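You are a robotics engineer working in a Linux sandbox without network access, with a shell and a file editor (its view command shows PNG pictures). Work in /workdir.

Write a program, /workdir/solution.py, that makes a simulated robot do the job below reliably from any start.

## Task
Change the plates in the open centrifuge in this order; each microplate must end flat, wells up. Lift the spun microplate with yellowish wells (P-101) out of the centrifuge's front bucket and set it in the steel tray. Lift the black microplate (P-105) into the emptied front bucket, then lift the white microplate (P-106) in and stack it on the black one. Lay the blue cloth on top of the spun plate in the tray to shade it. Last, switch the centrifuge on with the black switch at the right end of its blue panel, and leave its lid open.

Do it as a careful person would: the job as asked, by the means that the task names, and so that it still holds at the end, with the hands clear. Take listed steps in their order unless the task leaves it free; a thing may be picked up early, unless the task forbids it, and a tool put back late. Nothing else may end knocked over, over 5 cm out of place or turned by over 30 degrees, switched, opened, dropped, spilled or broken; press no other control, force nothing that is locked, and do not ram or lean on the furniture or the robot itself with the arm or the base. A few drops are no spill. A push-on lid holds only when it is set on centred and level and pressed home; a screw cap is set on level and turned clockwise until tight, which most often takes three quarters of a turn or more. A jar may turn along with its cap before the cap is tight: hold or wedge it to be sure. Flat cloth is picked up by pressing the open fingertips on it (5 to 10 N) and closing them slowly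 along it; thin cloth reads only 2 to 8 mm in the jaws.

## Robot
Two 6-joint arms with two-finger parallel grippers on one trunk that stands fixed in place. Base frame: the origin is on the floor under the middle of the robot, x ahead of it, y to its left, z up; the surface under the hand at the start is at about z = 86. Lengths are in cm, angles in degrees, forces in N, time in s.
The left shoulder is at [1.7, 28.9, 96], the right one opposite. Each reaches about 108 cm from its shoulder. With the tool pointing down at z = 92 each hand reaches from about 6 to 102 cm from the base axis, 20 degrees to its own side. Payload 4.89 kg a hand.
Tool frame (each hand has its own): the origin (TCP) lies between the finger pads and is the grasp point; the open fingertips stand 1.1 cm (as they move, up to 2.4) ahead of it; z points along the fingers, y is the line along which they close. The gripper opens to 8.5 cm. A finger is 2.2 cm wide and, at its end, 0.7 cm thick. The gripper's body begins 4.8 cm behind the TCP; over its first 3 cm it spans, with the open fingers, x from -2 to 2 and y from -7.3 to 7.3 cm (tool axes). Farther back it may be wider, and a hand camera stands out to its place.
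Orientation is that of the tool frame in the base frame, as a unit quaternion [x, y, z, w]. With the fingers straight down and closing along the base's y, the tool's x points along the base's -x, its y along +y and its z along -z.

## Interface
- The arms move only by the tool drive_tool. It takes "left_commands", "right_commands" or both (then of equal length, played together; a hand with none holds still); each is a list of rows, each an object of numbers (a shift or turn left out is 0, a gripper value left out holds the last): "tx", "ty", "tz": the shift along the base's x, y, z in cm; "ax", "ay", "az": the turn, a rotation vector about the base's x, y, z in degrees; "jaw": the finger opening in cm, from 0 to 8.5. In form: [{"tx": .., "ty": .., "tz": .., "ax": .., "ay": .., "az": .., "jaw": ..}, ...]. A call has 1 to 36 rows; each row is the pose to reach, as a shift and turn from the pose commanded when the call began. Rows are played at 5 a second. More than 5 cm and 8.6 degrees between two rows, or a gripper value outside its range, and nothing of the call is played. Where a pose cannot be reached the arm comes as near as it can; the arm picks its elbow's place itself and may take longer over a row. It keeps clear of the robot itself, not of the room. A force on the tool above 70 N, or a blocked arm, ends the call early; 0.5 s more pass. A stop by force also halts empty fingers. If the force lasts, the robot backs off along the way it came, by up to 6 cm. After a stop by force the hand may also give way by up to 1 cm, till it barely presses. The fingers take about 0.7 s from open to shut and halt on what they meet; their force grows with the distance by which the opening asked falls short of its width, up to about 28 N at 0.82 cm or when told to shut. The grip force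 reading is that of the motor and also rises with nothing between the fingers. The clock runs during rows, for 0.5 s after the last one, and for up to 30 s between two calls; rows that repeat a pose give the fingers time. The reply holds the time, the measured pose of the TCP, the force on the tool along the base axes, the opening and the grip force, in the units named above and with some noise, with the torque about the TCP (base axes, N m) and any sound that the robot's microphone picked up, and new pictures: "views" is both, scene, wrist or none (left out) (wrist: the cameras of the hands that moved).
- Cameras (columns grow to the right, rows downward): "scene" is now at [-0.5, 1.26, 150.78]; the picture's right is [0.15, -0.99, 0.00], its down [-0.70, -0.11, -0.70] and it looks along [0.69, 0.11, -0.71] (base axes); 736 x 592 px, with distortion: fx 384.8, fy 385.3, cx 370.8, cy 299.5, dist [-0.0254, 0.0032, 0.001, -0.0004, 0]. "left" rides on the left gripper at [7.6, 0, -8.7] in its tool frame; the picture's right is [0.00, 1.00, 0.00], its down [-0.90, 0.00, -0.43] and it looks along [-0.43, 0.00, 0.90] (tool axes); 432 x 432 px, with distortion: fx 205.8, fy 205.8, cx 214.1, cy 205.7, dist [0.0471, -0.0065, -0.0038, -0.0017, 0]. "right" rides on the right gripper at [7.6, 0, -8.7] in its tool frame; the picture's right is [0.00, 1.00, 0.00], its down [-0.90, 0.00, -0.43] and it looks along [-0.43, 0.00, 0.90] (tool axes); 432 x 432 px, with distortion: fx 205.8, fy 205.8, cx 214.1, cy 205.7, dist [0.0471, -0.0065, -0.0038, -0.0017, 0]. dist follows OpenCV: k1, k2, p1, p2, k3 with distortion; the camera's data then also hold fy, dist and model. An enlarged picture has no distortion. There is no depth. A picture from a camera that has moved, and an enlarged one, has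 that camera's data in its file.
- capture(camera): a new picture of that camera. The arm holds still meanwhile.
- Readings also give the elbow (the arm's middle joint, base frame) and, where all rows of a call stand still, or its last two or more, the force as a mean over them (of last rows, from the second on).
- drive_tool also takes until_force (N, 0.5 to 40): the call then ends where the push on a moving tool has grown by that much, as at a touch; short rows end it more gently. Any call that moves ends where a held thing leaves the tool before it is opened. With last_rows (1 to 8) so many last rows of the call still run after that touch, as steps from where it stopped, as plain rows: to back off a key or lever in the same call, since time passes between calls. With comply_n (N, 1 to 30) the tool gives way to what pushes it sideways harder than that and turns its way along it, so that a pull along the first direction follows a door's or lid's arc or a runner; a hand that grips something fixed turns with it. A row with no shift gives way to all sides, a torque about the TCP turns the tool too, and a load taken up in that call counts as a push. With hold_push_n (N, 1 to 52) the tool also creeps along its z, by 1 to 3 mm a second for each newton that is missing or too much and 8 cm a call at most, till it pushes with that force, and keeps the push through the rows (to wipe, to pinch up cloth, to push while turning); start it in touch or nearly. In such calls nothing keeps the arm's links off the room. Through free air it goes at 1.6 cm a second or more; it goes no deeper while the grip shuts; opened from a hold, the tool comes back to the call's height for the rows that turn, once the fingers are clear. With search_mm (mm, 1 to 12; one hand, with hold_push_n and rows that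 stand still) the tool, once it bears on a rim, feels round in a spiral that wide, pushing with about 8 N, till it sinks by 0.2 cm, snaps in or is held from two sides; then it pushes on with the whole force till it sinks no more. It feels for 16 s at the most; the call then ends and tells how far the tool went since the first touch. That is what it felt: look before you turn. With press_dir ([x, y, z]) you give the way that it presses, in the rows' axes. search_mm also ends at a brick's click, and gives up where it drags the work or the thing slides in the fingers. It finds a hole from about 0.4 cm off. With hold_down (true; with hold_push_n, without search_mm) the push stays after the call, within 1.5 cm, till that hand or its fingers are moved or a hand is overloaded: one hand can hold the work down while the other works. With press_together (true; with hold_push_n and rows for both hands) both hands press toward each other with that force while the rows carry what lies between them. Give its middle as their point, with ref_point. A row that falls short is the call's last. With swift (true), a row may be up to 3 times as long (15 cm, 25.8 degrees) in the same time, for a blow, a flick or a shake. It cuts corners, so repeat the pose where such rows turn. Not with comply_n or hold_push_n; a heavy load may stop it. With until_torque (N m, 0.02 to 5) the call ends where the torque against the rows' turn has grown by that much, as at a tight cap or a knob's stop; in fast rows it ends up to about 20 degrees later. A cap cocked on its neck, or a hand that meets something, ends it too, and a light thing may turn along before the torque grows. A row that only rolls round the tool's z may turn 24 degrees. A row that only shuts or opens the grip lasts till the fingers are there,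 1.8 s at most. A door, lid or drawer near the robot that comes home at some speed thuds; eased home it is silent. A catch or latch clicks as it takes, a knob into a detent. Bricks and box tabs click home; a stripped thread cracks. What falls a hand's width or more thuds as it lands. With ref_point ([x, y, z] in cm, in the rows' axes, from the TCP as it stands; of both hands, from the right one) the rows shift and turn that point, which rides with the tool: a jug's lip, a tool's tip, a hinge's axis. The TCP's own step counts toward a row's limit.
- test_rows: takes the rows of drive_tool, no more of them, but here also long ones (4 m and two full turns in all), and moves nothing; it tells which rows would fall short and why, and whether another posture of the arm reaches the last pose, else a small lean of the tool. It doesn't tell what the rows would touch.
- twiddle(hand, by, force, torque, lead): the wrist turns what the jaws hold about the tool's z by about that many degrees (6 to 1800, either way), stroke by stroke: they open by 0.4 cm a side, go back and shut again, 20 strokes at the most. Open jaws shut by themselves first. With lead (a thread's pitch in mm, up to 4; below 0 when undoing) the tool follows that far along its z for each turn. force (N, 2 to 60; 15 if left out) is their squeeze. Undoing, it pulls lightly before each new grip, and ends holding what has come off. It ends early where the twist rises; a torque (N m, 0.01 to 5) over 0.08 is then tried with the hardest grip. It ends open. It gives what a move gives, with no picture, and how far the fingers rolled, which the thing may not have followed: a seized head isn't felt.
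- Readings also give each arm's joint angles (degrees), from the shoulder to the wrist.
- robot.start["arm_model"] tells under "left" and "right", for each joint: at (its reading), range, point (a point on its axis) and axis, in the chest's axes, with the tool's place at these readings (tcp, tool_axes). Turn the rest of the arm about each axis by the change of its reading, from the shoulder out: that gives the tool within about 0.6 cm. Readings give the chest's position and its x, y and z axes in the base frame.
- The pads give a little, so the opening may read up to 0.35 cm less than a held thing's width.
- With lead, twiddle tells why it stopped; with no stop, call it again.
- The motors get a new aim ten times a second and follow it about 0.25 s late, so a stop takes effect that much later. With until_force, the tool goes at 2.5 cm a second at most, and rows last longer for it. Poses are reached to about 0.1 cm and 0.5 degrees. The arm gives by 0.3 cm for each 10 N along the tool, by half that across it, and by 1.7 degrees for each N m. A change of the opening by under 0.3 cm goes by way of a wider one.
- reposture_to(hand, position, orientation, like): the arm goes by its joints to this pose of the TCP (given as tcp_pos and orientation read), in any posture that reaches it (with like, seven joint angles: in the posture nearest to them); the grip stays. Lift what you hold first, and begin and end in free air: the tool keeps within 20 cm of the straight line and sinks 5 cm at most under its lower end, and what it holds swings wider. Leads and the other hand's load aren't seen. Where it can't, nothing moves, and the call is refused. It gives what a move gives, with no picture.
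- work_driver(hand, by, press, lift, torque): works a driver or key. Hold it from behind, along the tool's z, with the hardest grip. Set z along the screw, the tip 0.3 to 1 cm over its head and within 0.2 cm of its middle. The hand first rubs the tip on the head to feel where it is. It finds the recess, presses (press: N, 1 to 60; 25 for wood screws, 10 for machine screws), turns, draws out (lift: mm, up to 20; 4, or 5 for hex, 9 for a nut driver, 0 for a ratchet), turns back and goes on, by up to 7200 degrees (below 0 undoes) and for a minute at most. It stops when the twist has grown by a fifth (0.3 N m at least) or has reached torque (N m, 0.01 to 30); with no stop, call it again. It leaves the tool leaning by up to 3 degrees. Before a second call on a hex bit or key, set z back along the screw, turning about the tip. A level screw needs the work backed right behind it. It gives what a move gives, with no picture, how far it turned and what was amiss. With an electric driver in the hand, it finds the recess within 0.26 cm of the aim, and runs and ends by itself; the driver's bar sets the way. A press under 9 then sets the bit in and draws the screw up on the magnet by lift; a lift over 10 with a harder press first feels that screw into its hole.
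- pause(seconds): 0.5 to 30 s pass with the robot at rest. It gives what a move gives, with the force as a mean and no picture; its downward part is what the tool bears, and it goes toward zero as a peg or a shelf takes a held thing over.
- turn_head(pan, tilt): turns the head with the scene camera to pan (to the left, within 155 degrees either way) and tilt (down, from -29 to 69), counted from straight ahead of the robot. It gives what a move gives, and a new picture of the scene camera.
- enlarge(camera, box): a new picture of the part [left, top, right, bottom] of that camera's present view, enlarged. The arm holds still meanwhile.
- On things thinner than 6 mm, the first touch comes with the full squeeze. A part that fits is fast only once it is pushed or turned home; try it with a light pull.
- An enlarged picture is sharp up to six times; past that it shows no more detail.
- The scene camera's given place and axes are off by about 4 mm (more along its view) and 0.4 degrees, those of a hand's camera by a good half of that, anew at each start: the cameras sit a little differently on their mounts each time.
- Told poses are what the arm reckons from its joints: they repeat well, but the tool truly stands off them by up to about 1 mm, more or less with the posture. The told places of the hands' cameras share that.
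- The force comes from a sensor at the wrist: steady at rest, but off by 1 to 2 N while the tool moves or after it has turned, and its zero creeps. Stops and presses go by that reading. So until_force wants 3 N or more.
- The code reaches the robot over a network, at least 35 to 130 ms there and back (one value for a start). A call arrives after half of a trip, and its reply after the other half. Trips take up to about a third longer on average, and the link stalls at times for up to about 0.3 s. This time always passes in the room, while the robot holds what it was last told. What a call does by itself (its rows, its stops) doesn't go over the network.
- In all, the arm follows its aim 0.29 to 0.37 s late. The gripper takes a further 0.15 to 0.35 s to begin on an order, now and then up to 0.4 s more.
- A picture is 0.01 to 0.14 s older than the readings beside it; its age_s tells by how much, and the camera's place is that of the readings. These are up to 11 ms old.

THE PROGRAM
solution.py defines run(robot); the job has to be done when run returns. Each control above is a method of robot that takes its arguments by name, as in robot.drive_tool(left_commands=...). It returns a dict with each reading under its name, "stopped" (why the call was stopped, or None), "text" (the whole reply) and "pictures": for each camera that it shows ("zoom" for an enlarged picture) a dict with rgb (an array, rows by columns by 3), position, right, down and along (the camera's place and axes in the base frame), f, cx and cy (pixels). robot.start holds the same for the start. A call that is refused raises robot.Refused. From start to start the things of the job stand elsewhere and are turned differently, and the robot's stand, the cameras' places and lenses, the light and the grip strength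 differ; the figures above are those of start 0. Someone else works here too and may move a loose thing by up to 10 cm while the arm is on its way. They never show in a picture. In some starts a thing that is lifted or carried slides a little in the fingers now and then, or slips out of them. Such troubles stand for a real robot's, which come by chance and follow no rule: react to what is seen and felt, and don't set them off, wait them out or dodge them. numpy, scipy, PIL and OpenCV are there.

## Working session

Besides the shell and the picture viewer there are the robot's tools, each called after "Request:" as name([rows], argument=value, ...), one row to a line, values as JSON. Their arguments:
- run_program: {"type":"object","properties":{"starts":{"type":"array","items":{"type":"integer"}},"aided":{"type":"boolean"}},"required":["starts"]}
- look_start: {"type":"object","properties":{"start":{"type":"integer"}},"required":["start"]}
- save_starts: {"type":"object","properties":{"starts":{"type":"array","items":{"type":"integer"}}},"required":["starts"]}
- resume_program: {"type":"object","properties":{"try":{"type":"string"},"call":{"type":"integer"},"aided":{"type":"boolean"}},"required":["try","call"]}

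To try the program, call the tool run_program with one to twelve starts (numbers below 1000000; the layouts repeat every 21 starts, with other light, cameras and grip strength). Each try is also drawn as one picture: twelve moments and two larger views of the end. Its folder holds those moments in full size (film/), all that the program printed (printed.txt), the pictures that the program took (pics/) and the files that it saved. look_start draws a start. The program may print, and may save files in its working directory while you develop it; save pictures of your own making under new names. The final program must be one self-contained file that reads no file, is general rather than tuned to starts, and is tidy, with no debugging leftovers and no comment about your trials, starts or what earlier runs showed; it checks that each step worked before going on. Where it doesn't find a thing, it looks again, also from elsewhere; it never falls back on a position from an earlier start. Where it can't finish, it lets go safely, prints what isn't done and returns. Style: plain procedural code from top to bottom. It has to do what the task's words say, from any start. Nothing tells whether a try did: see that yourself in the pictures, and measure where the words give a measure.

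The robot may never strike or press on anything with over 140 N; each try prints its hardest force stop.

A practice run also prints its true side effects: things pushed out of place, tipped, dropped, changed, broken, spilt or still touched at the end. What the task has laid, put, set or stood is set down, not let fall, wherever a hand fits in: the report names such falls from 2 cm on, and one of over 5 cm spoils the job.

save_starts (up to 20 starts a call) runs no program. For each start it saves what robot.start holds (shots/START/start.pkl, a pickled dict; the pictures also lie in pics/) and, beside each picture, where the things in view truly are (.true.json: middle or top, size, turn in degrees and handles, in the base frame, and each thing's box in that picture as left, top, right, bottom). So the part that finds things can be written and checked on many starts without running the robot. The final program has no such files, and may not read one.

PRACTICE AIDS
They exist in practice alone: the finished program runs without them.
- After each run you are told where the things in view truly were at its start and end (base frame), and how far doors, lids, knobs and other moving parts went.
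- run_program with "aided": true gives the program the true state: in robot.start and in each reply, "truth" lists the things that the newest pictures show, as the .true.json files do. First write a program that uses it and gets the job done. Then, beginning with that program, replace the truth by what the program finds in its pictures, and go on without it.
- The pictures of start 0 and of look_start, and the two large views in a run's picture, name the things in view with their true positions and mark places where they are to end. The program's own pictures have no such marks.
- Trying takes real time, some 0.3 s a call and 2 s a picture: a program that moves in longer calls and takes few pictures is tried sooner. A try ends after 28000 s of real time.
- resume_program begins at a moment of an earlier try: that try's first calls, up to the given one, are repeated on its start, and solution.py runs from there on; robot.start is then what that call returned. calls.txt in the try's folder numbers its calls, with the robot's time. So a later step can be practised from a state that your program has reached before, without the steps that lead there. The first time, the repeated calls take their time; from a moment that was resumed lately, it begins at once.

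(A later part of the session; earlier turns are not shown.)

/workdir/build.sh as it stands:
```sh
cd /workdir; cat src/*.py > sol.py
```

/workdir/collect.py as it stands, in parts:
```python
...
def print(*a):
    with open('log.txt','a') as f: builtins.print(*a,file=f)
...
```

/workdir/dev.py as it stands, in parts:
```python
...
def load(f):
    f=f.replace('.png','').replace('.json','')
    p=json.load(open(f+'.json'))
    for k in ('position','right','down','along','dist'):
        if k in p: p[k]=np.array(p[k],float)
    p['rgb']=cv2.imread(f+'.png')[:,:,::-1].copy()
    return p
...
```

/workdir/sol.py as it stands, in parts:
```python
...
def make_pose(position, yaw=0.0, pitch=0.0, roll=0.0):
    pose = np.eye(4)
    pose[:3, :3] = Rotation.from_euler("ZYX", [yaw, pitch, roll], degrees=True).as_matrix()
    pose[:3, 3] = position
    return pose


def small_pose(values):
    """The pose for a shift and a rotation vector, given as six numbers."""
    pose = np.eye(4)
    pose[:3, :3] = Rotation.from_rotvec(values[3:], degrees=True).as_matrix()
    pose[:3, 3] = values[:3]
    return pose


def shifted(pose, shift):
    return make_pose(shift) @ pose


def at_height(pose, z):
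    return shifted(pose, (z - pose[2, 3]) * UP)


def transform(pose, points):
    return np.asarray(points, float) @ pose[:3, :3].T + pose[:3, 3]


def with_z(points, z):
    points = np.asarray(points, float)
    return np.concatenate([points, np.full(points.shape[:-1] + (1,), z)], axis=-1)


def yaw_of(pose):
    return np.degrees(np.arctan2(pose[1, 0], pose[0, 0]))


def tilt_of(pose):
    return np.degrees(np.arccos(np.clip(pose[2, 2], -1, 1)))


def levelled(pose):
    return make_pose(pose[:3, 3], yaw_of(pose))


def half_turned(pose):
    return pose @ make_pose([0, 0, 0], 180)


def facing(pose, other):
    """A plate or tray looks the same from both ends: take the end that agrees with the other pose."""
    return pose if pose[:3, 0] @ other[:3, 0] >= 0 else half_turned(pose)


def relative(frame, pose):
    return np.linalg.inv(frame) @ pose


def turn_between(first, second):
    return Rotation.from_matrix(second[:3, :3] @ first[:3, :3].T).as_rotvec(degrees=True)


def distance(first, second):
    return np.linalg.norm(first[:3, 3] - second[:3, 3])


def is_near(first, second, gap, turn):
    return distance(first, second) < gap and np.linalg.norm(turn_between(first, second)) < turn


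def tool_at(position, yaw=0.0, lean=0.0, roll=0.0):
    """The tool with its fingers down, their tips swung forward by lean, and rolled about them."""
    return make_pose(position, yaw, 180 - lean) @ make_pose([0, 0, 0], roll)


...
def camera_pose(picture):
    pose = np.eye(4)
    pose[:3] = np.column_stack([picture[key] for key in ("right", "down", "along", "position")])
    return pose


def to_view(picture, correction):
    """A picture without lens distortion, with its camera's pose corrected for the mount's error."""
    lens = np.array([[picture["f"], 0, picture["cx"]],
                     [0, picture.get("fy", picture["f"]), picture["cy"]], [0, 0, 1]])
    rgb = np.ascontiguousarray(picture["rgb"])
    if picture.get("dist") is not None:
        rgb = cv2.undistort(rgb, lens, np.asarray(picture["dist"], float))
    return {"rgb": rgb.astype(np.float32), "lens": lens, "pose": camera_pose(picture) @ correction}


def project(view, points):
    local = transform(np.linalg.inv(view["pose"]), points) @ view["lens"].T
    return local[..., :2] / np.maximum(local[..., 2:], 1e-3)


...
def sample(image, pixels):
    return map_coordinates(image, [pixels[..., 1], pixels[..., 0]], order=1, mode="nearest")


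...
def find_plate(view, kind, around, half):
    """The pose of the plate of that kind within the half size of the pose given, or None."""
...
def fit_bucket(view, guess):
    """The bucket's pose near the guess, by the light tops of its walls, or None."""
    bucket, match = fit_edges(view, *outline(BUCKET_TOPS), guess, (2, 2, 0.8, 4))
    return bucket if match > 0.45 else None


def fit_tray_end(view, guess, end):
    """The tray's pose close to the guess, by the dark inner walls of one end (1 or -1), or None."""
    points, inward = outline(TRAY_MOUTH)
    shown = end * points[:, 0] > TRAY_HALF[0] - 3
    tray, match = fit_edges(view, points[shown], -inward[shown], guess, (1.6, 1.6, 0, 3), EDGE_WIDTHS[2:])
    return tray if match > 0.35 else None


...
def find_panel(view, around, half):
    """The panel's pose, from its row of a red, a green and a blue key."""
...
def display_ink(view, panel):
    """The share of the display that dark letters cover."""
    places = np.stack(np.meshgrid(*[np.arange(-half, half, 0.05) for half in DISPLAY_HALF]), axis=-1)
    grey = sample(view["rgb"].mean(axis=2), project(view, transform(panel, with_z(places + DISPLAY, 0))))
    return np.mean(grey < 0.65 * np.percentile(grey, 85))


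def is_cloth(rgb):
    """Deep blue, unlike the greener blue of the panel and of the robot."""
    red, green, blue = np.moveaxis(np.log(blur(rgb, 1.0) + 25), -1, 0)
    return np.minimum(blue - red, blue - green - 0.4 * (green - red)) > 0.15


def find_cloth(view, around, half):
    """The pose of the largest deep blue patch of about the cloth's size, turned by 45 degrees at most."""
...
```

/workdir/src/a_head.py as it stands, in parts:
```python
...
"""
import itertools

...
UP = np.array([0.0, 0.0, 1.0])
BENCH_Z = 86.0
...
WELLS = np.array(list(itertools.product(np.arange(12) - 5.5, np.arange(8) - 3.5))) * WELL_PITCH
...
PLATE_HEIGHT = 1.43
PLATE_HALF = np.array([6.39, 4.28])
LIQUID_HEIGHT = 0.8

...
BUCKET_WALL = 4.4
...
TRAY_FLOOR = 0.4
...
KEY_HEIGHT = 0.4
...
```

```bash
cd /workdir && sed -i 's/return tray if match > 0.35 else None/return tray if match > 0.45 else None/' src/d_edges.py && python3 - <<'E'
s=open('src/b_geom.py').read()
a=s.index('def to_view'); b=s.index('def project')
s=s[:a]+'''def to_view(picture, correction):
    """A picture with its lens and its camera's pose, corrected for the error of the mount."""
    lens = np.array([[picture["f"], 0, picture["cx"]], [0, picture["f"], picture["cy"]], [0, 0, 1]])
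    return {"rgb": np.asarray(picture["rgb"], np.float32), "lens": lens, "pose": camera_pose(picture) @ correction}


'''+s[b:]
open('src/b_geom.py','w').write(s)
E
cat >> src/a_head.py <<'E'
SWITCH = np.array([-0.6, -4.7, 0.0])
BUCKET = np.array([30.3, 17.8, -4.4])

# Plates cross the panel over the display, where no control stands up, and enter the bowl from the front.
ROUTE = [(-13.0, 27.5), (9.0, 27.5), (14.0, 17.8)]
CARRY_HEIGHT = 3.4
WALL_CLEARANCE = 2.2

# Ways to hold a plate, the last for a bucket at full reach: the tool's lean and roll, and how far
# the plate has to be held beyond the tray for the hand camera to see the tray's end past it.
GRIPS = [(20, 0, 2.0), (25, 0, 2.0), (39, 180, -4.2), (43, 180, -4.2)]
OPEN = 8.5

PARKS = {"left": (35, 35, 115), "right": (40, -55, 112)}
SURVEY_SPOTS = [(48, -18), (45, 15), (48, -50), (80, -20)]
E
cat > src/f_move.py <<'E'


# ---------------------------------------------------------------- moving and looking

def tool_pose(rig, hand):
    pose = make_pose(rig["reading"][hand + "_tcp_pos"])
    pose[:3, :3] = Rotation.from_quat(rig["reading"][hand + "_orientation"]).as_matrix()
    return pose


def set_up(robot):
    """The record of the robot's state, and of what has been found, that all steps share."""
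    start = robot.start
    rig = {"robot": robot, "reading": start, "bench": BENCH_Z, "arm": start["arm_model"]["right"],
           "chest": make_pose(start["chest position"]), "gaze": None, "loaded": None}
    rig["chest"][:3, :3] = np.transpose(start["chest axes"])
    rig["correction"] = {camera: np.eye(4) for camera in start["pictures"]}
    rig["frame"] = {camera: to_view(picture, np.eye(4)) for camera, picture in start["pictures"].items()}
    rig["aim"] = {hand: tool_pose(rig, hand) for hand in PARKS}
    rig["mount"] = {hand: relative(tool_pose(rig, hand), rig["frame"][hand]["pose"]) for hand in PARKS}
    return rig


def arm_pose(rig, angles):
    arm = rig["arm"]
    pose = rig["chest"]
    for angle, at, point, axis in zip(angles, arm["at"], np.array(arm["point"]), np.array(arm["axis"])):
        pose = pose @ small_pose([*point, *(angle - at) * axis]) @ make_pose(-point)
    tool = make_pose(arm["tcp"])
    tool[:3, :3] = np.transpose(arm["tool_axes"])
    return pose @ tool


def solve_arm(rig, tool):
    """The right arm's joint angles for that tool pose, and whether it gets there with a bent elbow."""
    low, high = np.transpose(rig["arm"]["range"])
    result = least_squares(lambda angles: ((arm_pose(rig, angles) - tool)[:3, 2:] * [30, 1]).ravel(),
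                           rig["arm"]["at"], bounds=(low - 0.01, high + 0.01), max_nfev=40)
    angles = result.x
    angles[6] = (angles[6] + yaw_of(relative(arm_pose(rig, angles), tool)) + 180) % 360 - 180
    return angles, result.cost < 0.01 and angles[3] > low[3] + 8 and low[6] < angles[6] < high[6]


def move(rig, hand, goal, step=4.0, jaw=None, rest=0, **options):
    """Drive the tool along a straight line, by step cm a row. False if it is stopped on the way."""
    start = rig["aim"][hand]
    shift, turn = goal[:3, 3] - start[:3, 3], turn_between(start, goal)
    count = int(np.ceil(max(1, np.linalg.norm(shift) / step, np.linalg.norm(turn) / 8)))
    if count + rest > 36:
        middle = start @ small_pose([*shift @ start[:3, :3] / 2, *turn @ start[:3, :3] / 2])
        return move(rig, hand, middle, step, jaw, **options) and move(rig, hand, goal, step, jaw, rest, **options)
    rows = [dict(zip(("tx", "ty", "tz", "ax", "ay", "az"), (np.r_[shift, turn] * min(row / count, 1)).tolist()))
            for row in range(1, count + rest + 1)]
    if jaw is not None:
        rows = [dict(row, jaw=jaw) for row in rows]
    rig["reading"] = rig["robot"].drive_tool(**{hand + "_commands": rows}, **options)
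    reached = tool_pose(rig, hand)
    if rig["reading"]["stopped"] and shift.any():
        goal = shifted(goal, shift * ((reached - goal)[:3, 3] @ shift) / (shift @ shift))
    rig["aim"][hand] = goal if is_near(goal, reached, 0.25, 1.5) else reached
    return not rig["reading"]["stopped"]


def lift(rig, hand, height, step=1.0, **options):
    return move(rig, hand, shifted(rig["aim"][hand], height * UP), step, **options)


def set_jaw(rig, hand, jaw):
    move(rig, hand, rig["aim"][hand], jaw=jaw, rest=2)


def travel(rig, hand, goal, jaw=OPEN):
    """Bring an empty hand to a pose well above the bench, and let it come to rest there."""
    safe_z = min(goal[2, 3], rig["bench"] + 9)
    if rig["aim"][hand][2, 3] < safe_z - 1:
        move(rig, hand, at_height(rig["aim"][hand], safe_z), step=2.0)
    if hand == "right":
        first, last = solve_arm(rig, rig["aim"][hand])[0], solve_arm(rig, goal)[0]
        if abs(last[6] - first[6]) > 120:
            middle = arm_pose(rig, (first + last) / 2)
            middle[:3, 3] = (rig["aim"][hand] + goal)[:3, 3] / 2 + 2 * UP
            move(rig, hand, middle, jaw=jaw)
    move(rig, hand, goal, jaw=jaw, rest=2)


def park(rig, hand):
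    goal = tool_at(PARKS[hand])
    if not is_near(rig["aim"][hand], goal, 1, 5):
        travel(rig, hand, goal)


def look(rig, camera, target, radius):
    """An enlarged view of what lies within the radius of the target."""
    frame = rig["frame"][camera]
    if camera in PARKS:
        frame = dict(frame, pose=tool_pose(rig, camera) @ rig["mount"][camera])
    middle = project(frame, target[:3, 3])
    reach = frame["lens"][0, 0] * radius / max(relative(frame["pose"], target)[2, 3], 1)
    size = np.array(frame["rgb"].shape[1::-1])
    low = np.clip(middle - reach, 0, size - 80).astype(int)
    high = np.clip(middle + reach, low + 80, size).astype(int)
    reply = rig["robot"].enlarge(camera=camera, box=low.tolist() + high.tolist())
    return to_view(reply["pictures"]["zoom"], rig["correction"][camera])


def survey(rig, name, finder):
    """Search one part of the bench after another with the head camera."""
    for x, y in SURVEY_SPOTS:
        spot = make_pose([x, y, rig["bench"]])
        if rig["gaze"] != (x, y):
            way = (spot - rig["frame"]["scene"]["pose"])[:3, 3]
            pan, tilt = np.degrees(np.arctan2([way[1], -way[2]], [way[0], np.hypot(*way[:2])])).tolist()
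            rig["reading"] = rig["robot"].turn_head(pan=pan, tilt=tilt)
            rig["frame"]["scene"] = to_view(rig["reading"]["pictures"]["scene"], np.eye(4))
            rig["gaze"] = (x, y)
        found = finder(look(rig, "scene", spot, 40), spot, 42)
        if found is not None:
            return found
    raise RuntimeError(f"the {name} was not found")


def plate_finder(kind):
    return lambda view, around, half: find_plate(view, kind, around, half)


def see_plate(rig, kind, expected):
    """The plate's pose from the right hand's camera, in a close view or else a wide one, or None."""
    plate = find_plate(look(rig, "right", expected, 9.5), kind, expected, 12)
    return plate if plate is not None else find_plate(look(rig, "right", expected, 30), kind, expected, 19)


def solve_mount(sightings):
    """The camera correction that makes all sightings of one plate agree, the plate, and the worst misfit."""
    first = sightings[0][1]

    def misfit(values):
        plate = first @ small_pose(values[6:])
        errors = [values[:6] / [0.3, 0.3, 0.4, 0.25, 0.25, 0.25]]
        for camera, seen in sightings:
            seen = facing(camera @ small_pose(values[:6]) @ relative(camera, seen), plate)
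            errors += [(seen - plate)[:3, 3] / 0.04, turn_between(plate, seen) / 0.08]
        return np.concatenate(errors)

    result = least_squares(misfit, np.zeros(12))
    return small_pose(result.x[:6]), first @ small_pose(result.x[6:]), np.abs(result.fun[6:]).max()


def calibrate_hand_camera(rig):
    """Measure how the right camera sits on its mount, and the bench's height, on the white plate."""
    for _ in range(3):
        park(rig, "right")
        plate = survey(rig, "white plate", plate_finder("white"))
        sightings = []
        for yaw, lean in ((-90, 0), (0, -15), (90, 0), (0, 20), (0, 0)):
            travel(rig, "right", tool_at(plate[:3, 3] + 13.5 * UP, yaw, lean))
            view = look(rig, "right", plate, 9.5)
            plate = find_plate(view, "white", plate, 12)
            if plate is None:
                break
            sightings.append((view["pose"], plate))
        else:
            correction, plate, worst = solve_mount(sightings)
            if worst < 5:
                rig["correction"]["right"], rig["bench"] = correction, plate[2, 3]
                return
    raise RuntimeError("the views of the white plate don't agree")


def view_panel(rig, guess):
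    """Hold the right hand over the keys and the display, and measure where the panel is."""
    for spot in ((2.5, 14, 17), (4, 10, 22), (0, 18, 22)):
        travel(rig, "right", guess @ tool_at(spot))
        view = look(rig, "right", guess, 60)
        panel = find_panel(view, at_height(guess, rig["bench"] - KEY_HEIGHT), 16)
        if panel is not None:
            rig["panel"] = panel
            return view
    raise RuntimeError("the keys of the panel were not found")


def choose_grip(rig):
    """Take the first way of holding a plate with which the right arm reaches into the bucket."""
    for lean, roll, peek in GRIPS:
        height = 0.42 + 1.2 * np.cos(np.radians(lean)) + 1.1 * np.sin(np.radians(lean))
        rig["grip"], rig["peek"] = tool_at([-1.2, 0, height], 0, lean, roll), peek
        grasp = rig["bucket"] @ rig["grip"]
        poses = (grasp, shifted(grasp, (BUCKET_WALL + WALL_CLEARANCE) * UP), viewpoint(rig, rig["bucket"]))
        if all(solve_arm(rig, pose)[1] for pose in poses):
            return
    raise RuntimeError("the front bucket is out of reach")


def viewpoint(rig, plate):
    """The tool's pose for looking down at a plate."""
    tool = levelled(plate) @ make_pose([-2.5, 0, 11]) @ rig["grip"]
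    return at_height(tool, max(tool[2, 3], rig["bench"] + 10))


def handy_end(rig, pose):
    """A plate or the tray from the end that needs the least turn of the wrist on the way to the bucket."""
    wrist = solve_arm(rig, rig["bucket"] @ rig["grip"])[0][6]

    def effort(end):
        angles, reaches = solve_arm(rig, end @ rig["grip"])
        return abs(angles[6] - wrist) + 360 * (not (reaches and solve_arm(rig, viewpoint(rig, end))[1]))

    return min((pose, half_turned(pose)), key=effort)


def get_ready(rig):
    park(rig, "left")
    park(rig, "right")
    panel = survey(rig, "centrifuge's panel", find_panel)
    rig["tray"] = survey(rig, "tray", find_tray)
    calibrate_hand_camera(rig)
    view_panel(rig, panel)
    rig["bucket"] = rig["panel"] @ make_pose(BUCKET)
    choose_grip(rig)
E
cat > t7.py <<'E'
from dev import *
from sol import *
import types,time
s=pickle.load(open('shots/1/start.pkl','rb')); rig=set_up(types.SimpleNamespace(start=s))
for B in ((102.7,-20),(102.7,-25),(107.7,-15),(107.7,-20),(102.7,-15),(97.7,-20)):
  rig['bucket']=make_pose([*B,81.2])
  for lean,roll,peek in GRIPS:
        height = 0.42 + 1.2 * np.cos(np.radians(lean)) + 1.1 * np.sin(np.radians(lean))
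        rig["grip"] = tool_at([-1.2, 0, height], 0, lean, roll)
        grasp = rig["bucket"] @ rig["grip"]; t0=time.time()
        poses = (grasp, shifted(grasp, (BUCKET_WALL + WALL_CLEARANCE) * UP), at_height(grasp,91.3),at_height(grasp,95),viewpoint(rig, rig["bucket"]))
        print(B,lean,roll,[(round(float(a[3]),1),round(float(a[6]),1),bool(ok)) for a,ok in [solve_arm(rig,p) for p in poses]],round(time.time()-t0,2))
E
sh build.sh; python3 t7.py
```

```text
(102.7, -20) 20 0 [(58.5, 4.5, False), (57.8, 4.5, False), (57.5, 4.5, False), (56.6, 4.5, False), (58.6, 4.7, False)] 0.34
(102.7, -20) 25 0 [(59.9, 4.3, False), (59.3, 4.3, False), (59.0, 4.4, False), (54.4, 4.5, False), (57.2, 4.8, False)] 0.33
(102.7, -20) 39 180 [(63.3, -176.3, False), (49.8, -175.4, False), (59.9, -176.2, False), (56.2, -176.1, False), (60.0, -175.8, False)] 0.33
(102.7, -20) 43 180 [(64.0, -176.5, False), (61.2, -176.4, False), (60.6, -176.3, False), (57.9, -176.2, False), (66.1, -176.3, False)] 0.33
(102.7, -25) 20 0 [(59.8, 1.6, False), (58.7, 1.6, False), (57.0, 1.6, False), (57.5, 0.9, False), (59.7, 1.1, False)] 0.33
(102.7, -25) 25 0 [(61.3, 1.5, False), (59.9, 1.5, False), (59.8, 0.9, False), (57.1, 0.9, False), (59.4, 1.1, False)] 0.33
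(102.7, -25) 39 180 [(64.1, -178.8, False), (64.6, -179.1, False), (64.4, -179.1, False), (63.9, -179.1, False), (67.0, -178.9, False)] 0.33
(102.7, -25) 43 180 [(65.2, -178.9, False), (66.1, -179.1, False), (65.9, -179.1, False), (65.4, -179.1, False), (68.7, -178.9, False)] 0.33
(107.7, -15) 20 0 [(52.4, 6.9, False), (51.8, 6.9, False), (51.6, 6.9, False), (45.4, 6.9, False), (48.6, 7.2, False)] 0.33
(107.7, -15) 25 0 [(53.5, 6.6, False), (53.0, 6.6, False), (52.8, 6.6, False), (49.9, 6.7, False), (52.2, 7.0, False)] 0.33
(107.7, -15) 39 180 [(56.2, -174.4, False), (55.4, -174.2, False), (55.3, -174.2, False), (54.9, -174.2, False), (57.2, -173.9, False)] 0.33
(107.7, -15) 43 180 [(56.7, -174.7, False), (56.3, -174.5, False), (56.3, -174.5, False), (55.8, -174.5, False), (47.8, -173.7, False)] 0.33
(107.7, -20) 20 0 [(53.8, 4.2, False), (53.2, 4.2, False), (52.9, 4.2, False), (52.1, 4.2, False), (48.5, 4.4, False)] 0.33
(107.7, -20) 25 0 [(54.9, 4.0, False), (54.4, 4.0, False), (54.1, 4.0, False), (50.0, 3.4, False), (52.5, 3.7, False)] 0.33
(107.7, -20) 39 180 [(57.7, -176.7, False), (53.8, -176.8, False), (47.7, -176.5, False), (48.6, -176.6, False), (52.4, -176.4, False)] 0.34
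(107.7, -20) 43 180 [(58.3, -176.9, False), (55.5, -177.0, False), (49.2, -176.6, False), (50.3, -176.7, False), (54.1, -176.5, False)] 0.33
(102.7, -15) 20 0 [(56.7, 7.4, False), (56.0, 7.4, False), (55.7, 7.4, False), (54.9, 7.4, False), (56.7, 7.7, False)] 0.33
(102.7, -15) 25 0 [(58.0, 7.1, False), (57.4, 7.2, False), (57.1, 7.2, False), (54.4, 7.3, False), (56.9, 7.6, False)] 0.33
(102.7, -15) 39 180 [(61.3, -173.8, False), (60.4, -173.5, False), (60.3, -173.5, False), (60.0, -173.6, False), (62.2, -173.2, False)] 0.33
(102.7, -15) 43 180 [(62.0, -174.1, False), (60.7, -173.8, False), (61.1, -173.8, False), (51.9, -173.3, False), (55.6, -172.9, False)] 0.33
(97.7, -20) 20 0 [(63.9, 4.9, False), (63.0, 4.9, False), (62.7, 4.9, False), (61.6, 4.9, False), (63.9, 5.2, False)] 0.33
(97.7, -20) 25 0 [(65.7, 4.8, False), (64.9, 4.8, False), (64.5, 4.8, False), (60.0, 5.1, False), (62.7, 5.4, False)] 0.34
(97.7, -20) 39 180 [(69.7, -175.8, False), (62.8, -175.0, False), (62.4, -175.0, True), (67.8, -175.8, False), (66.9, -174.8, True)] 0.35
(97.7, -20) 43 180 [(70.5, -176.0, False), (71.0, -176.0, False), (67.4, -175.5, False), (70.4, -176.0, False), (73.9, -175.7, False)] 0.35
```

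```bash
cd /workdir && python3 - <<'E'
s=open('src/f_move.py').read()
a=s.index('    low, high = np.transpose(rig["arm"]["range"])'); b=s.index('    angles[6] = (angles')
s=s[:a]+'''    low, high = np.transpose(rig["arm"]["range"])
    angles = np.array(rig["arm"]["at"], float)
    pointing = [0, 1, 3, 4, 5]

    def misfit(values):
        angles[pointing] = values
        return ((arm_pose(rig, angles) - tool)[:3, 2:] * [30, 1]).ravel()

    result = least_squares(misfit, angles[pointing], bounds=(low[pointing], high[pointing]), xtol=1e-4, max_nfev=30)
    angles[pointing] = result.x
'''+s[b:]
open('src/f_move.py','w').write(s)
E
sh build.sh; python3 t7.py | head -16
```

```text
(102.7, -20) 20 0 [(24.6, 5.2, True), (18.6, 5.2, True), (16.0, 5.2, True), (3.9, 5.2, False), (26.6, 5.4, True)] 0.08
(102.7, -20) 25 0 [(34.0, 5.2, True), (30.5, 5.2, True), (29.2, 5.2, True), (25.0, 5.2, True), (36.5, 5.3, True)] 0.07
(102.7, -20) 39 180 [(48.9, -175.3, False), (48.0, -175.3, False), (47.5, -175.3, False), (45.8, -175.3, False), (53.4, -175.1, False)] 0.06
(102.7, -20) 43 180 [(51.5, -175.5, False), (51.1, -175.5, False), (50.7, -175.5, False), (49.4, -175.5, False), (56.5, -175.4, False)] 0.05
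(102.7, -25) 20 0 [(31.0, 2.2, True), (26.4, 2.2, True), (24.6, 2.2, True), (19.0, 2.2, True), (32.7, 2.3, True)] 0.06
(102.7, -25) 25 0 [(39.0, 2.2, True), (36.0, 2.2, True), (34.8, 2.2, True), (31.4, 2.2, True), (41.3, 2.2, True)] 0.06
(102.7, -25) 39 180 [(52.8, -178.0, False), (51.9, -178.0, False), (51.5, -178.0, False), (49.9, -178.0, False), (57.0, -178.0, False)] 0.05
(102.7, -25) 43 180 [(55.2, -178.1, False), (54.8, -178.1, False), (54.5, -178.1, False), (53.2, -178.1, False), (60.1, -178.0, False)] 0.05
(107.7, -15) 20 0 [(2.0, 7.3, False), (2.0, 7.2, False), (2.0, 7.2, False), (2.0, 7.1, False), (2.0, 7.5, False)] 0.07
(107.7, -15) 25 0 [(2.0, 7.3, False), (2.0, 7.2, False), (2.0, 7.2, False), (2.0, 7.1, False), (2.0, 7.6, False)] 0.08
(107.7, -15) 39 180 [(18.5, -173.0, True), (16.1, -173.0, True), (14.8, -173.0, True), (8.7, -173.0, False), (28.2, -172.8, True)] 0.07
(107.7, -15) 43 180 [(24.2, -173.3, True), (23.4, -173.3, True), (22.7, -173.3, True), (19.8, -173.3, True), (33.6, -173.1, True)] 0.06
(107.7, -20) 20 0 [(2.0, 4.6, False), (2.0, 4.6, False), (2.0, 4.5, False), (2.0, 4.5, False), (2.0, 4.8, False)] 0.08
(107.7, -20) 25 0 [(2.0, 4.7, False), (2.0, 4.6, False), (2.0, 4.6, False), (2.0, 4.6, False), (2.0, 4.9, False)] 0.08
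(107.7, -20) 39 180 [(28.1, -175.6, False), (26.5, -175.6, False), (25.7, -175.6, False), (22.7, -175.6, False), (35.4, -175.4, False)] 0.06
(107.7, -20) 43 180 [(32.2, -175.8, False), (31.6, -175.8, False), (31.1, -175.8, False), (29.0, -175.8, False), (39.9, -175.6, False)] 0.06
```

```bash
cd /workdir && python3 - <<'E'
s=open('src/f_move.py').read()
s=s.replace('''        middle = start @ small_pose([*shift @ start[:3, :3] / 2, *turn @ start[:3, :3] / 2])
        return move(rig, hand, middle, step, jaw, **options) and move(rig, hand, goal, step, jaw, rest, **options)
''','''        return (move(rig, hand, halfway(start, goal), step, jaw, **options)
                and move(rig, hand, goal, step, jaw, rest, **options))
''')
a=s.index('def travel'); b=s.index('def park')
s=s[:a]+'''def swing(rig, hand, goal, **options):
    """Move to the goal, taking a large turn the way round that the right wrist's range allows."""
    start = rig["aim"][hand]
    if hand == "right" and np.linalg.norm(turn_between(start, goal)) > 120:
        wrist = (solve_arm(rig, start)[0][6] + solve_arm(rig, goal)[0][6]) / 2
        middle = halfway(start, goal)
        other_way = make_pose(middle[:3, 3], 180) @ shifted(middle, -middle[:3, 3])
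        middle = min((middle, other_way), key=lambda pose: abs(solve_arm(rig, pose)[0][6] - wrist))
        if not move(rig, hand, middle, **options):
            return False
    return move(rig, hand, goal, **options)


def travel(rig, hand, goal, jaw=OPEN):
    """Bring an empty hand to a pose well above the bench, and let it come to rest there."""
    safe_z = min(goal[2, 3], rig["bench"] + 6)
    if rig["aim"][hand][2, 3] < safe_z:
        move(rig, hand, at_height(rig["aim"][hand], safe_z), step=1.2)
    swing(rig, hand, goal, jaw=jaw, rest=2)


'''+s[b:]
open('src/f_move.py','w').write(s)
s=open('src/b_geom.py').read()
s=s.replace('''def is_near(''','''def halfway(first, second):
    change = np.array([(second - first)[:3, 3], turn_between(first, second)])
    return first @ small_pose((change @ first[:3, :3]).ravel() / 2)


def is_near(''')
open('src/b_geom.py','w').write(s)
s=open('src/a_head.py').read()
s=s.replace("PLATE_HALF = np.array([6.39, 4.28])\n","PLATE_WIDTH = 8.0\nPLATE_FOOT = np.array(list(itertools.product((-6.39, 6.39), (-4.28, 4.28), [0.0])))\n")
s=s.replace("OPEN = 8.5\n","OPEN = 8.5\n\n# The cloth is pinched from this opening; the TCP then stands so high over its top.\nPINCH = 4.5\nPINCH_HEIGHT = 1.9\nCLOTH_THICKNESS = 0.6\n")
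open('src/a_head.py','w').write(s)
E
cat > src/g_job.py <<'E'


# ---------------------------------------------------------------- the plates

def holds_plate(rig):
    return abs(rig["reading"]["right_opening"] - PLATE_WIDTH) < 0.4


def locate_plate(rig, kind, guess):
    """Bring the right hand over the plate, and return its pose from the end it is to be taken by."""
    for _ in range(6):
        if guess is None:
            park(rig, "right")
            guess = survey(rig, kind + " plate", plate_finder(kind))
        guess = handy_end(rig, guess)
        for shift in ((0, 0, 0), (-3, 3, 3), (-7, 0, 7)):
            travel(rig, "right", shifted(viewpoint(rig, guess), shift))
            plate = see_plate(rig, kind, guess)
            if plate is not None:
                break
        if plate is not None and is_near(plate, guess, 2.5, 8):
            return plate
        guess = plate
    raise RuntimeError(f"the {kind} plate was not found")


def measure_bucket(rig):
    """Measure the front bucket, which hangs on a rotor that can turn, from above."""
    for shift in ((0, 0, 0), (-3, 3, 3), (-7, 0, 7)):
        travel(rig, "right", shifted(viewpoint(rig, rig["bucket"]), shift))
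        bucket = fit_bucket(look(rig, "right", shifted(rig["bucket"], 2 * UP), 10.5), rig["bucket"])
        if bucket is not None:
            rig["bucket"] = bucket
            return
    raise RuntimeError("the front bucket was not found")


def carry_level(rig, place):
    """The height at which a plate's foot passes over that place."""
    if distance(at_height(place, 0), at_height(rig["bucket"], 0)) < 8:
        return rig["bucket"][2, 3] + BUCKET_WALL + WALL_CLEARANCE
    return rig["bench"] + CARRY_HEIGHT


def pick_plate(rig, kind, plate):
    """Grip the plate by its long sides and lift it. False if it has moved or isn't held."""
    move(rig, "right", shifted(plate @ rig["grip"], 2.2 * UP), step=2.5, rest=2)
    seen = see_plate(rig, kind, plate)
    if seen is None or not is_near(seen, plate, 1.3, 5):
        return False
    if kind != "spun":
        plate = seen
    else:
        across = relative(plate, seen)
        plate = plate @ make_pose([0, across[1, 3], 0], yaw_of(across))
    grasp = plate @ rig["grip"]
    move(rig, "right", shifted(grasp, 1.5 * plate[:3, 2]), step=0.5)
    move(rig, "right", grasp, step=0.4, rest=1, until_force=5)
    seen = see_plate(rig, kind, plate)
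    if distance(tool_pose(rig, "right"), grasp) > 0.45 or seen is None or not is_near(seen, plate, 1.3, 5):
        return False
    set_jaw(rig, "right", 0)
    if holds_plate(rig):
        rig["loaded"] = "right"
        rig["held"] = np.linalg.inv(rig["grip"])
        move(rig, "right", at_height(levelled(plate), carry_level(rig, plate)) @ rig["grip"], step=1.0)
    else:
        set_jaw(rig, "right", OPEN)
    return holds_plate(rig)


def measure_hold(rig, kind):
    """See how the plate sits in the fingers, since it may slide. False if it has left them."""
    tool = tool_pose(rig, "right")
    plate = see_plate(rig, kind, tool @ rig["held"])
    if plate is not None and is_near(plate, tool @ rig["held"], 2.0, 25):
        rig["held"] = relative(tool, plate)
    else:
        rig["reading"] = rig["robot"].pause(seconds=0.5)
    return holds_plate(rig)


def tool_for(rig, goal):
    """The tool's pose that centres the held plate on a level goal, with its lowest corner at that height."""
    plate = rig["grip"] @ rig["held"]
    underside = at_height(levelled(plate), transform(plate, PLATE_FOOT)[:, 2].min())
    return goal @ relative(underside, rig["grip"])


def carry_plate(rig, goal):
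    """Carry the plate, low, to above the goal. False if it slips out on the way."""
    first, last = [relative(rig["panel"], pose)[0, 3] for pose in (rig["aim"]["right"] @ rig["held"], goal)]
    stops = [rig["panel"] @ make_pose([x, y, 0]) for x, y in ROUTE if min(first, last) + 2 < x < max(first, last) - 2]
    for stop in (stops if first < last else stops[::-1]) + [goal]:
        arrived = swing(rig, "right", tool_for(rig, at_height(stop, carry_level(rig, stop))), step=3.0)
        if not holds_plate(rig):
            return False
        if not arrived:
            rig["reading"] = rig["robot"].pause(seconds=1)
            if holds_plate(rig):
                raise RuntimeError("the arm was stopped while it carried a plate")
            return False
    return True


def set_plate_down(rig, kind, goal):
    """Lower the plate till it stands on the goal, and let go. Where it catches on an edge, try beside."""
    above = at_height(goal, carry_level(rig, goal))
    for nudge in ((0, 0), (0, 0), (0.2, 0), (-0.2, 0), (0, 0.2), (0, -0.2), (0.2, 0.2), (-0.2, -0.2)):
        if not measure_hold(rig, kind):
            return
        move(rig, "right", tool_for(rig, above @ make_pose([*nudge, 0])), step=1.5)
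        seat = tool_for(rig, goal @ make_pose([*nudge, 0]))
        for force in (4, 5):
            if holds_plate(rig) and (tool_pose(rig, "right") - seat)[2, 3] > 0.2:
                move(rig, "right", shifted(seat, -1.2 * UP), step=0.4, until_force=force)
        if not holds_plate(rig):
            return
        if (tool_pose(rig, "right") - seat)[2, 3] < (0.5 if kind == "spun" else 0.25):
            set_jaw(rig, "right", OPEN)
            return
        move(rig, "right", tool_for(rig, above @ make_pose([*nudge, 0])), step=1.0, rest=1)
    raise RuntimeError(f"the {kind} plate would not go into its place")


def deliver_to_tray(rig, kind):
    """The tray is loose: find it while the hand is aside, and once more right under the plate."""
    for _ in range(4):
        if not carry_plate(rig, rig["panel"] @ make_pose([*ROUTE[0], 0])):
            return
        tray = handy_end(rig, survey(rig, "tray", find_tray))
        if not (measure_hold(rig, kind) and carry_plate(rig, tray @ make_pose([rig["peek"], 0, 0]))):
            return
        tray = fit_tray_end(look(rig, "right", tray, 14), tray, -np.sign(rig["peek"]))
        if tray is not None:
            rig["tray"] = tray
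            set_plate_down(rig, kind, shifted(tray, TRAY_FLOOR * UP))
            return
    raise RuntimeError("the tray was not seen under the plate")


def bucket_place(rig, kind):
    return shifted(rig["bucket"], (kind == "white") * PLATE_HEIGHT * UP)


def deliver_to_bucket(rig, kind):
    entry = rig["panel"] @ make_pose([*ROUTE[-1], 0])
    if carry_plate(rig, entry) and measure_hold(rig, kind) and carry_plate(rig, rig["bucket"]):
        set_plate_down(rig, kind, bucket_place(rig, kind))


def lies_on(plate, place, play, slack):
    offset = relative(place, facing(plate, place))
    return (np.abs(offset[:2, 3]).max() < play and abs(offset[2, 3]) < slack
            and abs(yaw_of(offset)) < 6 and tilt_of(offset) < 2)


def is_in_tray(rig, kind, plate):
    under = at_height(levelled(plate), rig["bench"])
    tray = fit_tray_end(look(rig, "right", under, 14), under, -np.sign(rig["peek"]))
    if tray is not None:
        rig["tray"] = tray
    return tray is not None and lies_on(plate, shifted(tray, TRAY_FLOOR * UP), 0.7, 0.5)


def is_in_bucket(rig, kind, plate):
    if kind == "black" and distance(plate, rig["bucket"]) < 1.5:
        measure_bucket(rig)
    return lies_on(plate, bucket_place(rig, kind), 0.6, 0.35)


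def transfer_plate(rig, kind, guess, deliver, is_placed):
    """Pick the plate up and deliver it, again from wherever it ends up, till it is seen in its place."""
    plate = locate_plate(rig, kind, guess)
    for _ in range(8):
        if pick_plate(rig, kind, plate):
            deliver(rig, kind)
            plate = levelled(tool_pose(rig, "right") @ rig["held"])
            plate = at_height(plate, min(plate[2, 3], rig["bench"] + TRAY_FLOOR))
        rig["loaded"] = None
        plate = locate_plate(rig, kind, plate)
        if is_placed(rig, kind, plate):
            return
    raise RuntimeError(f"the {kind} plate did not end in its place")


def unload_spun_plate(rig):
    measure_bucket(rig)
    transfer_plate(rig, "spun", rig["bucket"], deliver_to_tray, is_in_tray)


def load_black_plate(rig):
    transfer_plate(rig, "black", None, deliver_to_bucket, is_in_bucket)


def load_white_plate(rig):
    transfer_plate(rig, "white", None, deliver_to_bucket, is_in_bucket)


# ---------------------------------------------------------------- the cloth

def holds_cloth(rig):
    return 0.12 < rig["reading"]["left_opening"] < 3


def locate_cloth(rig, guess):
    """Bring the left hand over the cloth, and return the pose of its top."""
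    for _ in range(6):
        if guess is None:
            park(rig, "left")
            guess = shifted(survey(rig, "cloth", find_cloth), CLOTH_THICKNESS * UP)
        travel(rig, "left", guess @ tool_at([1.5, 0, 12]), jaw=PINCH)
        cloth = find_cloth(look(rig, "left", guess, 30), guess, 20)
        if cloth is not None and distance(cloth, guess) < 2.5:
            return cloth
        guess = cloth
    raise RuntimeError("the cloth was not found")


def pinch_cloth(rig, cloth):
    """Press the fingertips on the cloth's middle, draw them together and lift. False if it isn't held."""
    for _ in range(3):
        move(rig, "left", cloth @ tool_at((PINCH_HEIGHT + 4) * UP), step=2.5)
        move(rig, "left", at_height(rig["aim"]["left"], rig["bench"] + 1), step=0.4, until_force=6)
        touched = at_height(cloth, tool_pose(rig, "left")[2, 3] - PINCH_HEIGHT)
        cloth = find_cloth(look(rig, "left", touched, 30), touched, 12)
        if cloth is None or distance(cloth, touched) > 3:
            return False
        if distance(cloth, touched) < 0.8:
            break
    rows = [{"jaw": jaw} for jaw in [PINCH] + np.linspace(PINCH, 0, 12).tolist() + [0, 0]]
    rig["reading"] = rig["robot"].drive_tool(left_commands=rows, hold_push_n=7)
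    rig["aim"]["left"], rig["loaded"] = tool_pose(rig, "left"), "left"
    move(rig, "left", at_height(rig["aim"]["left"], rig["bench"] + 10.5), step=1.0, jaw=0)
    return holds_cloth(rig)


def lay_cloth(rig):
    """Lower the cloth on the plate in the tray, and smooth it out with the opening fingers."""
    for _ in range(4):
        guess = facing(rig["tray"], np.eye(4))
        if not (move(rig, "left", guess @ tool_at([1.5, 0, 10.5]), step=2.5, rest=1) and holds_cloth(rig)):
            return
        tray = fit_tray_end(look(rig, "left", guess, 14), guess, -1)
        if tray is not None:
            break
        move(rig, "left", tool_at(guess[:3, 3] + [0, 20, 10.5]), step=2.5)
        rig["tray"] = survey(rig, "tray", find_tray)
    else:
        raise RuntimeError("the tray was not seen under the cloth")
    rig["tray"] = tray
    move(rig, "left", tray @ tool_at(9 * UP), step=1.0)
    move(rig, "left", tray @ tool_at((TRAY_FLOOR + PLATE_HEIGHT + 2) * UP), step=0.5, until_force=4)
    if holds_cloth(rig):
        rows = [{"jaw": jaw} for jaw in np.linspace(0.9, PINCH + 1, 13).tolist() + [PINCH + 1]]
        rig["reading"] = rig["robot"].drive_tool(left_commands=rows, hold_push_n=3)
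        rig["aim"]["left"] = tool_pose(rig, "left")


def shaded_share(rig):
    """The share of the spun plate's wells that the cloth covers, seen from above."""
    top = facing(rig["tray"], np.eye(4)) @ make_pose((TRAY_FLOOR + PLATE_HEIGHT + CLOTH_THICKNESS) * UP)
    travel(rig, "left", top @ tool_at([3, 0, 11]))
    view = look(rig, "left", top, 30)
    if find_plate(view, "spun", shifted(rig["tray"], TRAY_FLOOR * UP), 19) is not None:
        return 0.0
    return np.mean(sample(is_cloth(view["rgb"]).astype(float), project(view, transform(top, with_z(WELLS, 0)))))


def shade_spun_plate(rig):
    park(rig, "right")
    for attempt in range(5):
        if pinch_cloth(rig, locate_cloth(rig, None)):
            lay_cloth(rig)
            rig["loaded"] = None
            if shaded_share(rig) > (0.85 if attempt < 2 else 0.65):
                park(rig, "left")
                return
        rig["loaded"] = None
    raise RuntimeError("the cloth does not cover the plate")


# ---------------------------------------------------------------- the switch

def switch_on(rig):
    """Push the lever back with the shut fingers, till the display shows text."""
    for force in (6, 8, 10, None):
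        if display_ink(view_panel(rig, rig["panel"]), rig["panel"]) > 0.12:
            return
        if force is None:
            raise RuntimeError("the display stays blank")
        before = rig["panel"] @ tool_at(SWITCH + [-3, 0, 3.4])
        travel(rig, "right", shifted(before, 4 * UP), jaw=0)
        if move(rig, "right", before, step=0.5, until_force=5):
            move(rig, "right", shifted(before, 2.6 * rig["panel"][:3, 0]), step=0.25, until_force=force)
            move(rig, "right", before, step=1.0)


# ---------------------------------------------------------------- the job

def let_go(rig):
    """Set down what a hand still holds: a plate on the bench before the centrifuge, the cloth where it is."""
    hand = rig["loaded"]
    if hand == "right" and holds_plate(rig):
        with contextlib.suppress(RuntimeError):
            carry_plate(rig, rig["panel"] @ make_pose([ROUTE[0][0] - 1, ROUTE[0][1], 0]))
    if hand is not None:
        move(rig, hand, at_height(rig["aim"][hand], rig["bench"] + 1), step=0.4, until_force=4)
        set_jaw(rig, hand, OPEN)


def run(robot):
    rig = set_up(robot)
    steps = [("finding the centrifuge and the tray", get_ready),
             ("setting the spun plate in the tray", unload_spun_plate),
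             ("putting the black plate into the bucket", load_black_plate),
             ("stacking the white plate on it", load_white_plate),
             ("laying the cloth on the spun plate", shade_spun_plate),
             ("switching the centrifuge on", switch_on)]
    for number, (_, step) in enumerate(steps):
        try:
            step(rig)
        except (RuntimeError, robot.Refused) as trouble:
            print(f"Stopped because {trouble}. Not done: {'; '.join(name for name, _ in steps[number:])}.")
            let_go(rig)
            break
    else:
        print("The plates are changed, the spun one is shaded and the centrifuge is on.")
    park(rig, "left")
    park(rig, "right")
E
sed -i 's/^import itertools/import contextlib\nimport itertools/' src/a_head.py
cat > debug_tail.py <<'E'


# ======== development logging
import functools
np.set_printoptions(precision=2, suppress=True, linewidth=200)
def _f(x):
    if isinstance(x, np.ndarray) and x.shape == (4, 4):
        return f"<{x[0,3]:.2f} {x[1,3]:.2f} {x[2,3]:.2f} y{yaw_of(x):.1f} t{tilt_of(x):.1f}>"
    if isinstance(x, (tuple, list)) and len(x) < 4: return "(" + ",".join(map(_f, x)) + ")"
    if isinstance(x, (float, np.floating)): return f"{x:.2f}"
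    if x is None or isinstance(x, (str, bool, int, np.bool_)): return str(x)
    return "."
_D = [0]
def _log(*a):
    with open("log.txt", "a") as f: print(" " * _D[0], *a, file=f)
def _wrap(name, enter):
    fn = globals()[name]
    @functools.wraps(fn)
    def g(*a, **k):
        if enter: _log(">", name, *[_f(x) for x in a[1:]]); _D[0] += 1
        try: r = fn(*a, **k)
        finally: _D[0] -= enter
        extra = ""
        if name == "move":
            rd = a[0]["reading"]; h = a[1]; tp = tool_pose(a[0], h)
            extra = f"t={rd['t']} err={(tp - a[2])[:3,3]} {turn_between(a[2], tp).round(1)} F={rd[h+'_wrist_force']} jaw={rd[h+'_opening']} {(rd['stopped'] or '')[:90]} " + " ".join(l for l in rd["text"].splitlines() if "sound" in l or "heard" in l)
        if name == "measure_hold": extra = _f(a[0]["grip"] @ a[0]["held"])
        _log("<" if enter else "", name, *([] if enter else [_f(x) for x in a[1:3]]), "->", _f(r), extra)
        return r
    globals()[name] = g
for _n in "move find_plate find_panel find_tray find_cloth fit_edges solve_mount display_ink measure_hold lies_on".split(): _wrap(_n, 0)
for _n in "calibrate_hand_camera measure_bucket locate_plate pick_plate deliver_to_tray deliver_to_bucket set_plate_down locate_cloth pinch_cloth lay_cloth shaded_share switch_on let_go".split(): _wrap(_n, 1)
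E
cat > mk.sh <<'E'
# usage: mk.sh clean|dev|nocloth
cd /workdir; sh build.sh
case $1 in
clean) cp sol.py solution.py;;
dev) cat sol.py debug_tail.py > solution.py;;
nocloth) cat sol.py debug_tail.py > solution.py; printf 'def shade_spun_plate(rig):\n    print("cloth step skipped")\n' >> solution.py;;
esac
python3 -c "import solution"
E
sh mk.sh dev; wc -l sol.py
```

```text
1054 sol.py
```

Request:
run_program(starts=[1])

```text
start 1: the program ran to its end; ended at 200 s after 130 calls; force stops 0; side effects: none; picture: runs/010_start1/film.png
truly, at the start (base frame, cm): clear microplate middle [102.5, -20.0, 81.9], turned 0.0 degrees; small steel tray middle [39.3, -2.5, 86.7], turned -65.0 degrees; black microplate middle [45.7, -22.1, 86.7], turned 179.0 degrees; centrifuge bucket B top [102.7, -20.0, 81.2], turned -90.0 degrees; white microplate middle [52.4, -37.0, 86.7], turned 172.0 degrees; blue cleaning cloth middle [37.9, 16.1, 86.3], its own corners [[32.6, 21.6, 86.1], [32.4, 21.1, 86.3], [32.6, 21.0, 86.5], [33.0, 21.5, 86.6]], 28% lying open; centrifuge power switch middle [71.5, -42.5, 86.6], turned to -18.0 degrees (shut -18.0, open 18.0); clear microplate middle [56.5, 2.4, 86.7], turned -88.0 degrees; centrifuge start key middle [72.4, -33.5, 85.8], slid to -0.0 (shut 0.0, open 0.3); centrifuge stop key middle [72.4, -37.8, 85.8], slid to -0.0 (shut 0.0, open 0.3); rotor turn key middle [72.4, -29.0, 85.8], slid to -0.0 (shut 0.0, open 0.3); hatch key middle [72.4, -25.0, 85.8], slid to -0.0 (shut 0.0, open 0.3); centrifuge speed dial middle [71.4, -19.2, 86.9], turned to 0.0 degrees (shut -60.0, open 60.0); lid release lever middle [72.1, -2.2, 86.6], turned to 18.0 degrees (shut -18.0, open 18.0); clear plate lid middle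 [55.5, -64.0, 86.5], turned -87.0 degrees; blue tube cap middle [40.0, 46.0, 97.1], turned -90.0 degrees
truly, at the end (base frame, cm): clear microplate middle [39.4, -2.4, 87.1], turned 25.0 degrees; small steel tray middle [39.3, -2.5, 86.7], turned -65.0 degrees; black microplate middle [102.6, -19.9, 81.9], turned -180.0 degrees; centrifuge bucket B top [102.7, -20.0, 81.2], turned -90.0 degrees; white microplate middle [102.6, -19.9, 83.4], turned -180.0 degrees; blue cleaning cloth middle [39.2, -2.4, 88.2], its own corners [[32.4, 0.7, 87.9], [32.4, -0.1, 88.2], [32.7, 0.0, 88.3], [32.8, 0.7, 88.5]], 26% lying open; centrifuge power switch middle [72.1, -42.5, 86.6], turned to 18.0 degrees (shut -18.0, open 18.0); blue tube cap middle [40.0, 46.0, 97.1], turned -90.0 degrees; sample tube middle [40.0, 46.0, 91.7], turned -90.0 degrees; clear plate lid middle [55.5, -64.0, 86.5], turned -87.0 degrees; white reagent trough middle [37.0, -88.0, 88.0], turned -86.0 degrees; shaker speed dial middle [59.6, -89.6, 92.5], turned to -0.0 degrees (shut -60.0, open 60.0)
truly, parts that move: centrifuge power switch turns from -18 (shut) to 18 (open) degrees: -18 at the start, -18 to 18 on the way, 18 at the end; centrifuge start key slides from 0 (shut) to 3 (open) mm: -0 at the start, -0 to -0 on the way, -0 at the end; centrifuge stop key slides from 0 (shut) to 3 (open) mm: -0 at the start, -0 to -0 on the way, -0 at the end; rotor turn key slides from 0 (shut) to 3 (open) mm: -0 at the start, -0 to -0 on the way, -0 at the end; hatch key slides from 0 (shut) to 3 (open) mm: -0 at the start, -0 to -0 on the way, -0 at the end; centrifuge speed dial turns from -60 (shut) to 60 (open) degrees: 0 at the start, 0 to 0 on the way, 0 at the end; lid release lever turns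 from -18 (shut) to 18 (open) degrees: 18 at the start, 18 to 18 on the way, 18 at the end; lid lock bolt slides from 0 (shut) to 24 (open) mm: -0 at the start, -0 to -0 on the way, -0 at the end
The plates are changed, the spun one is shaded and the centrifuge is on.
```

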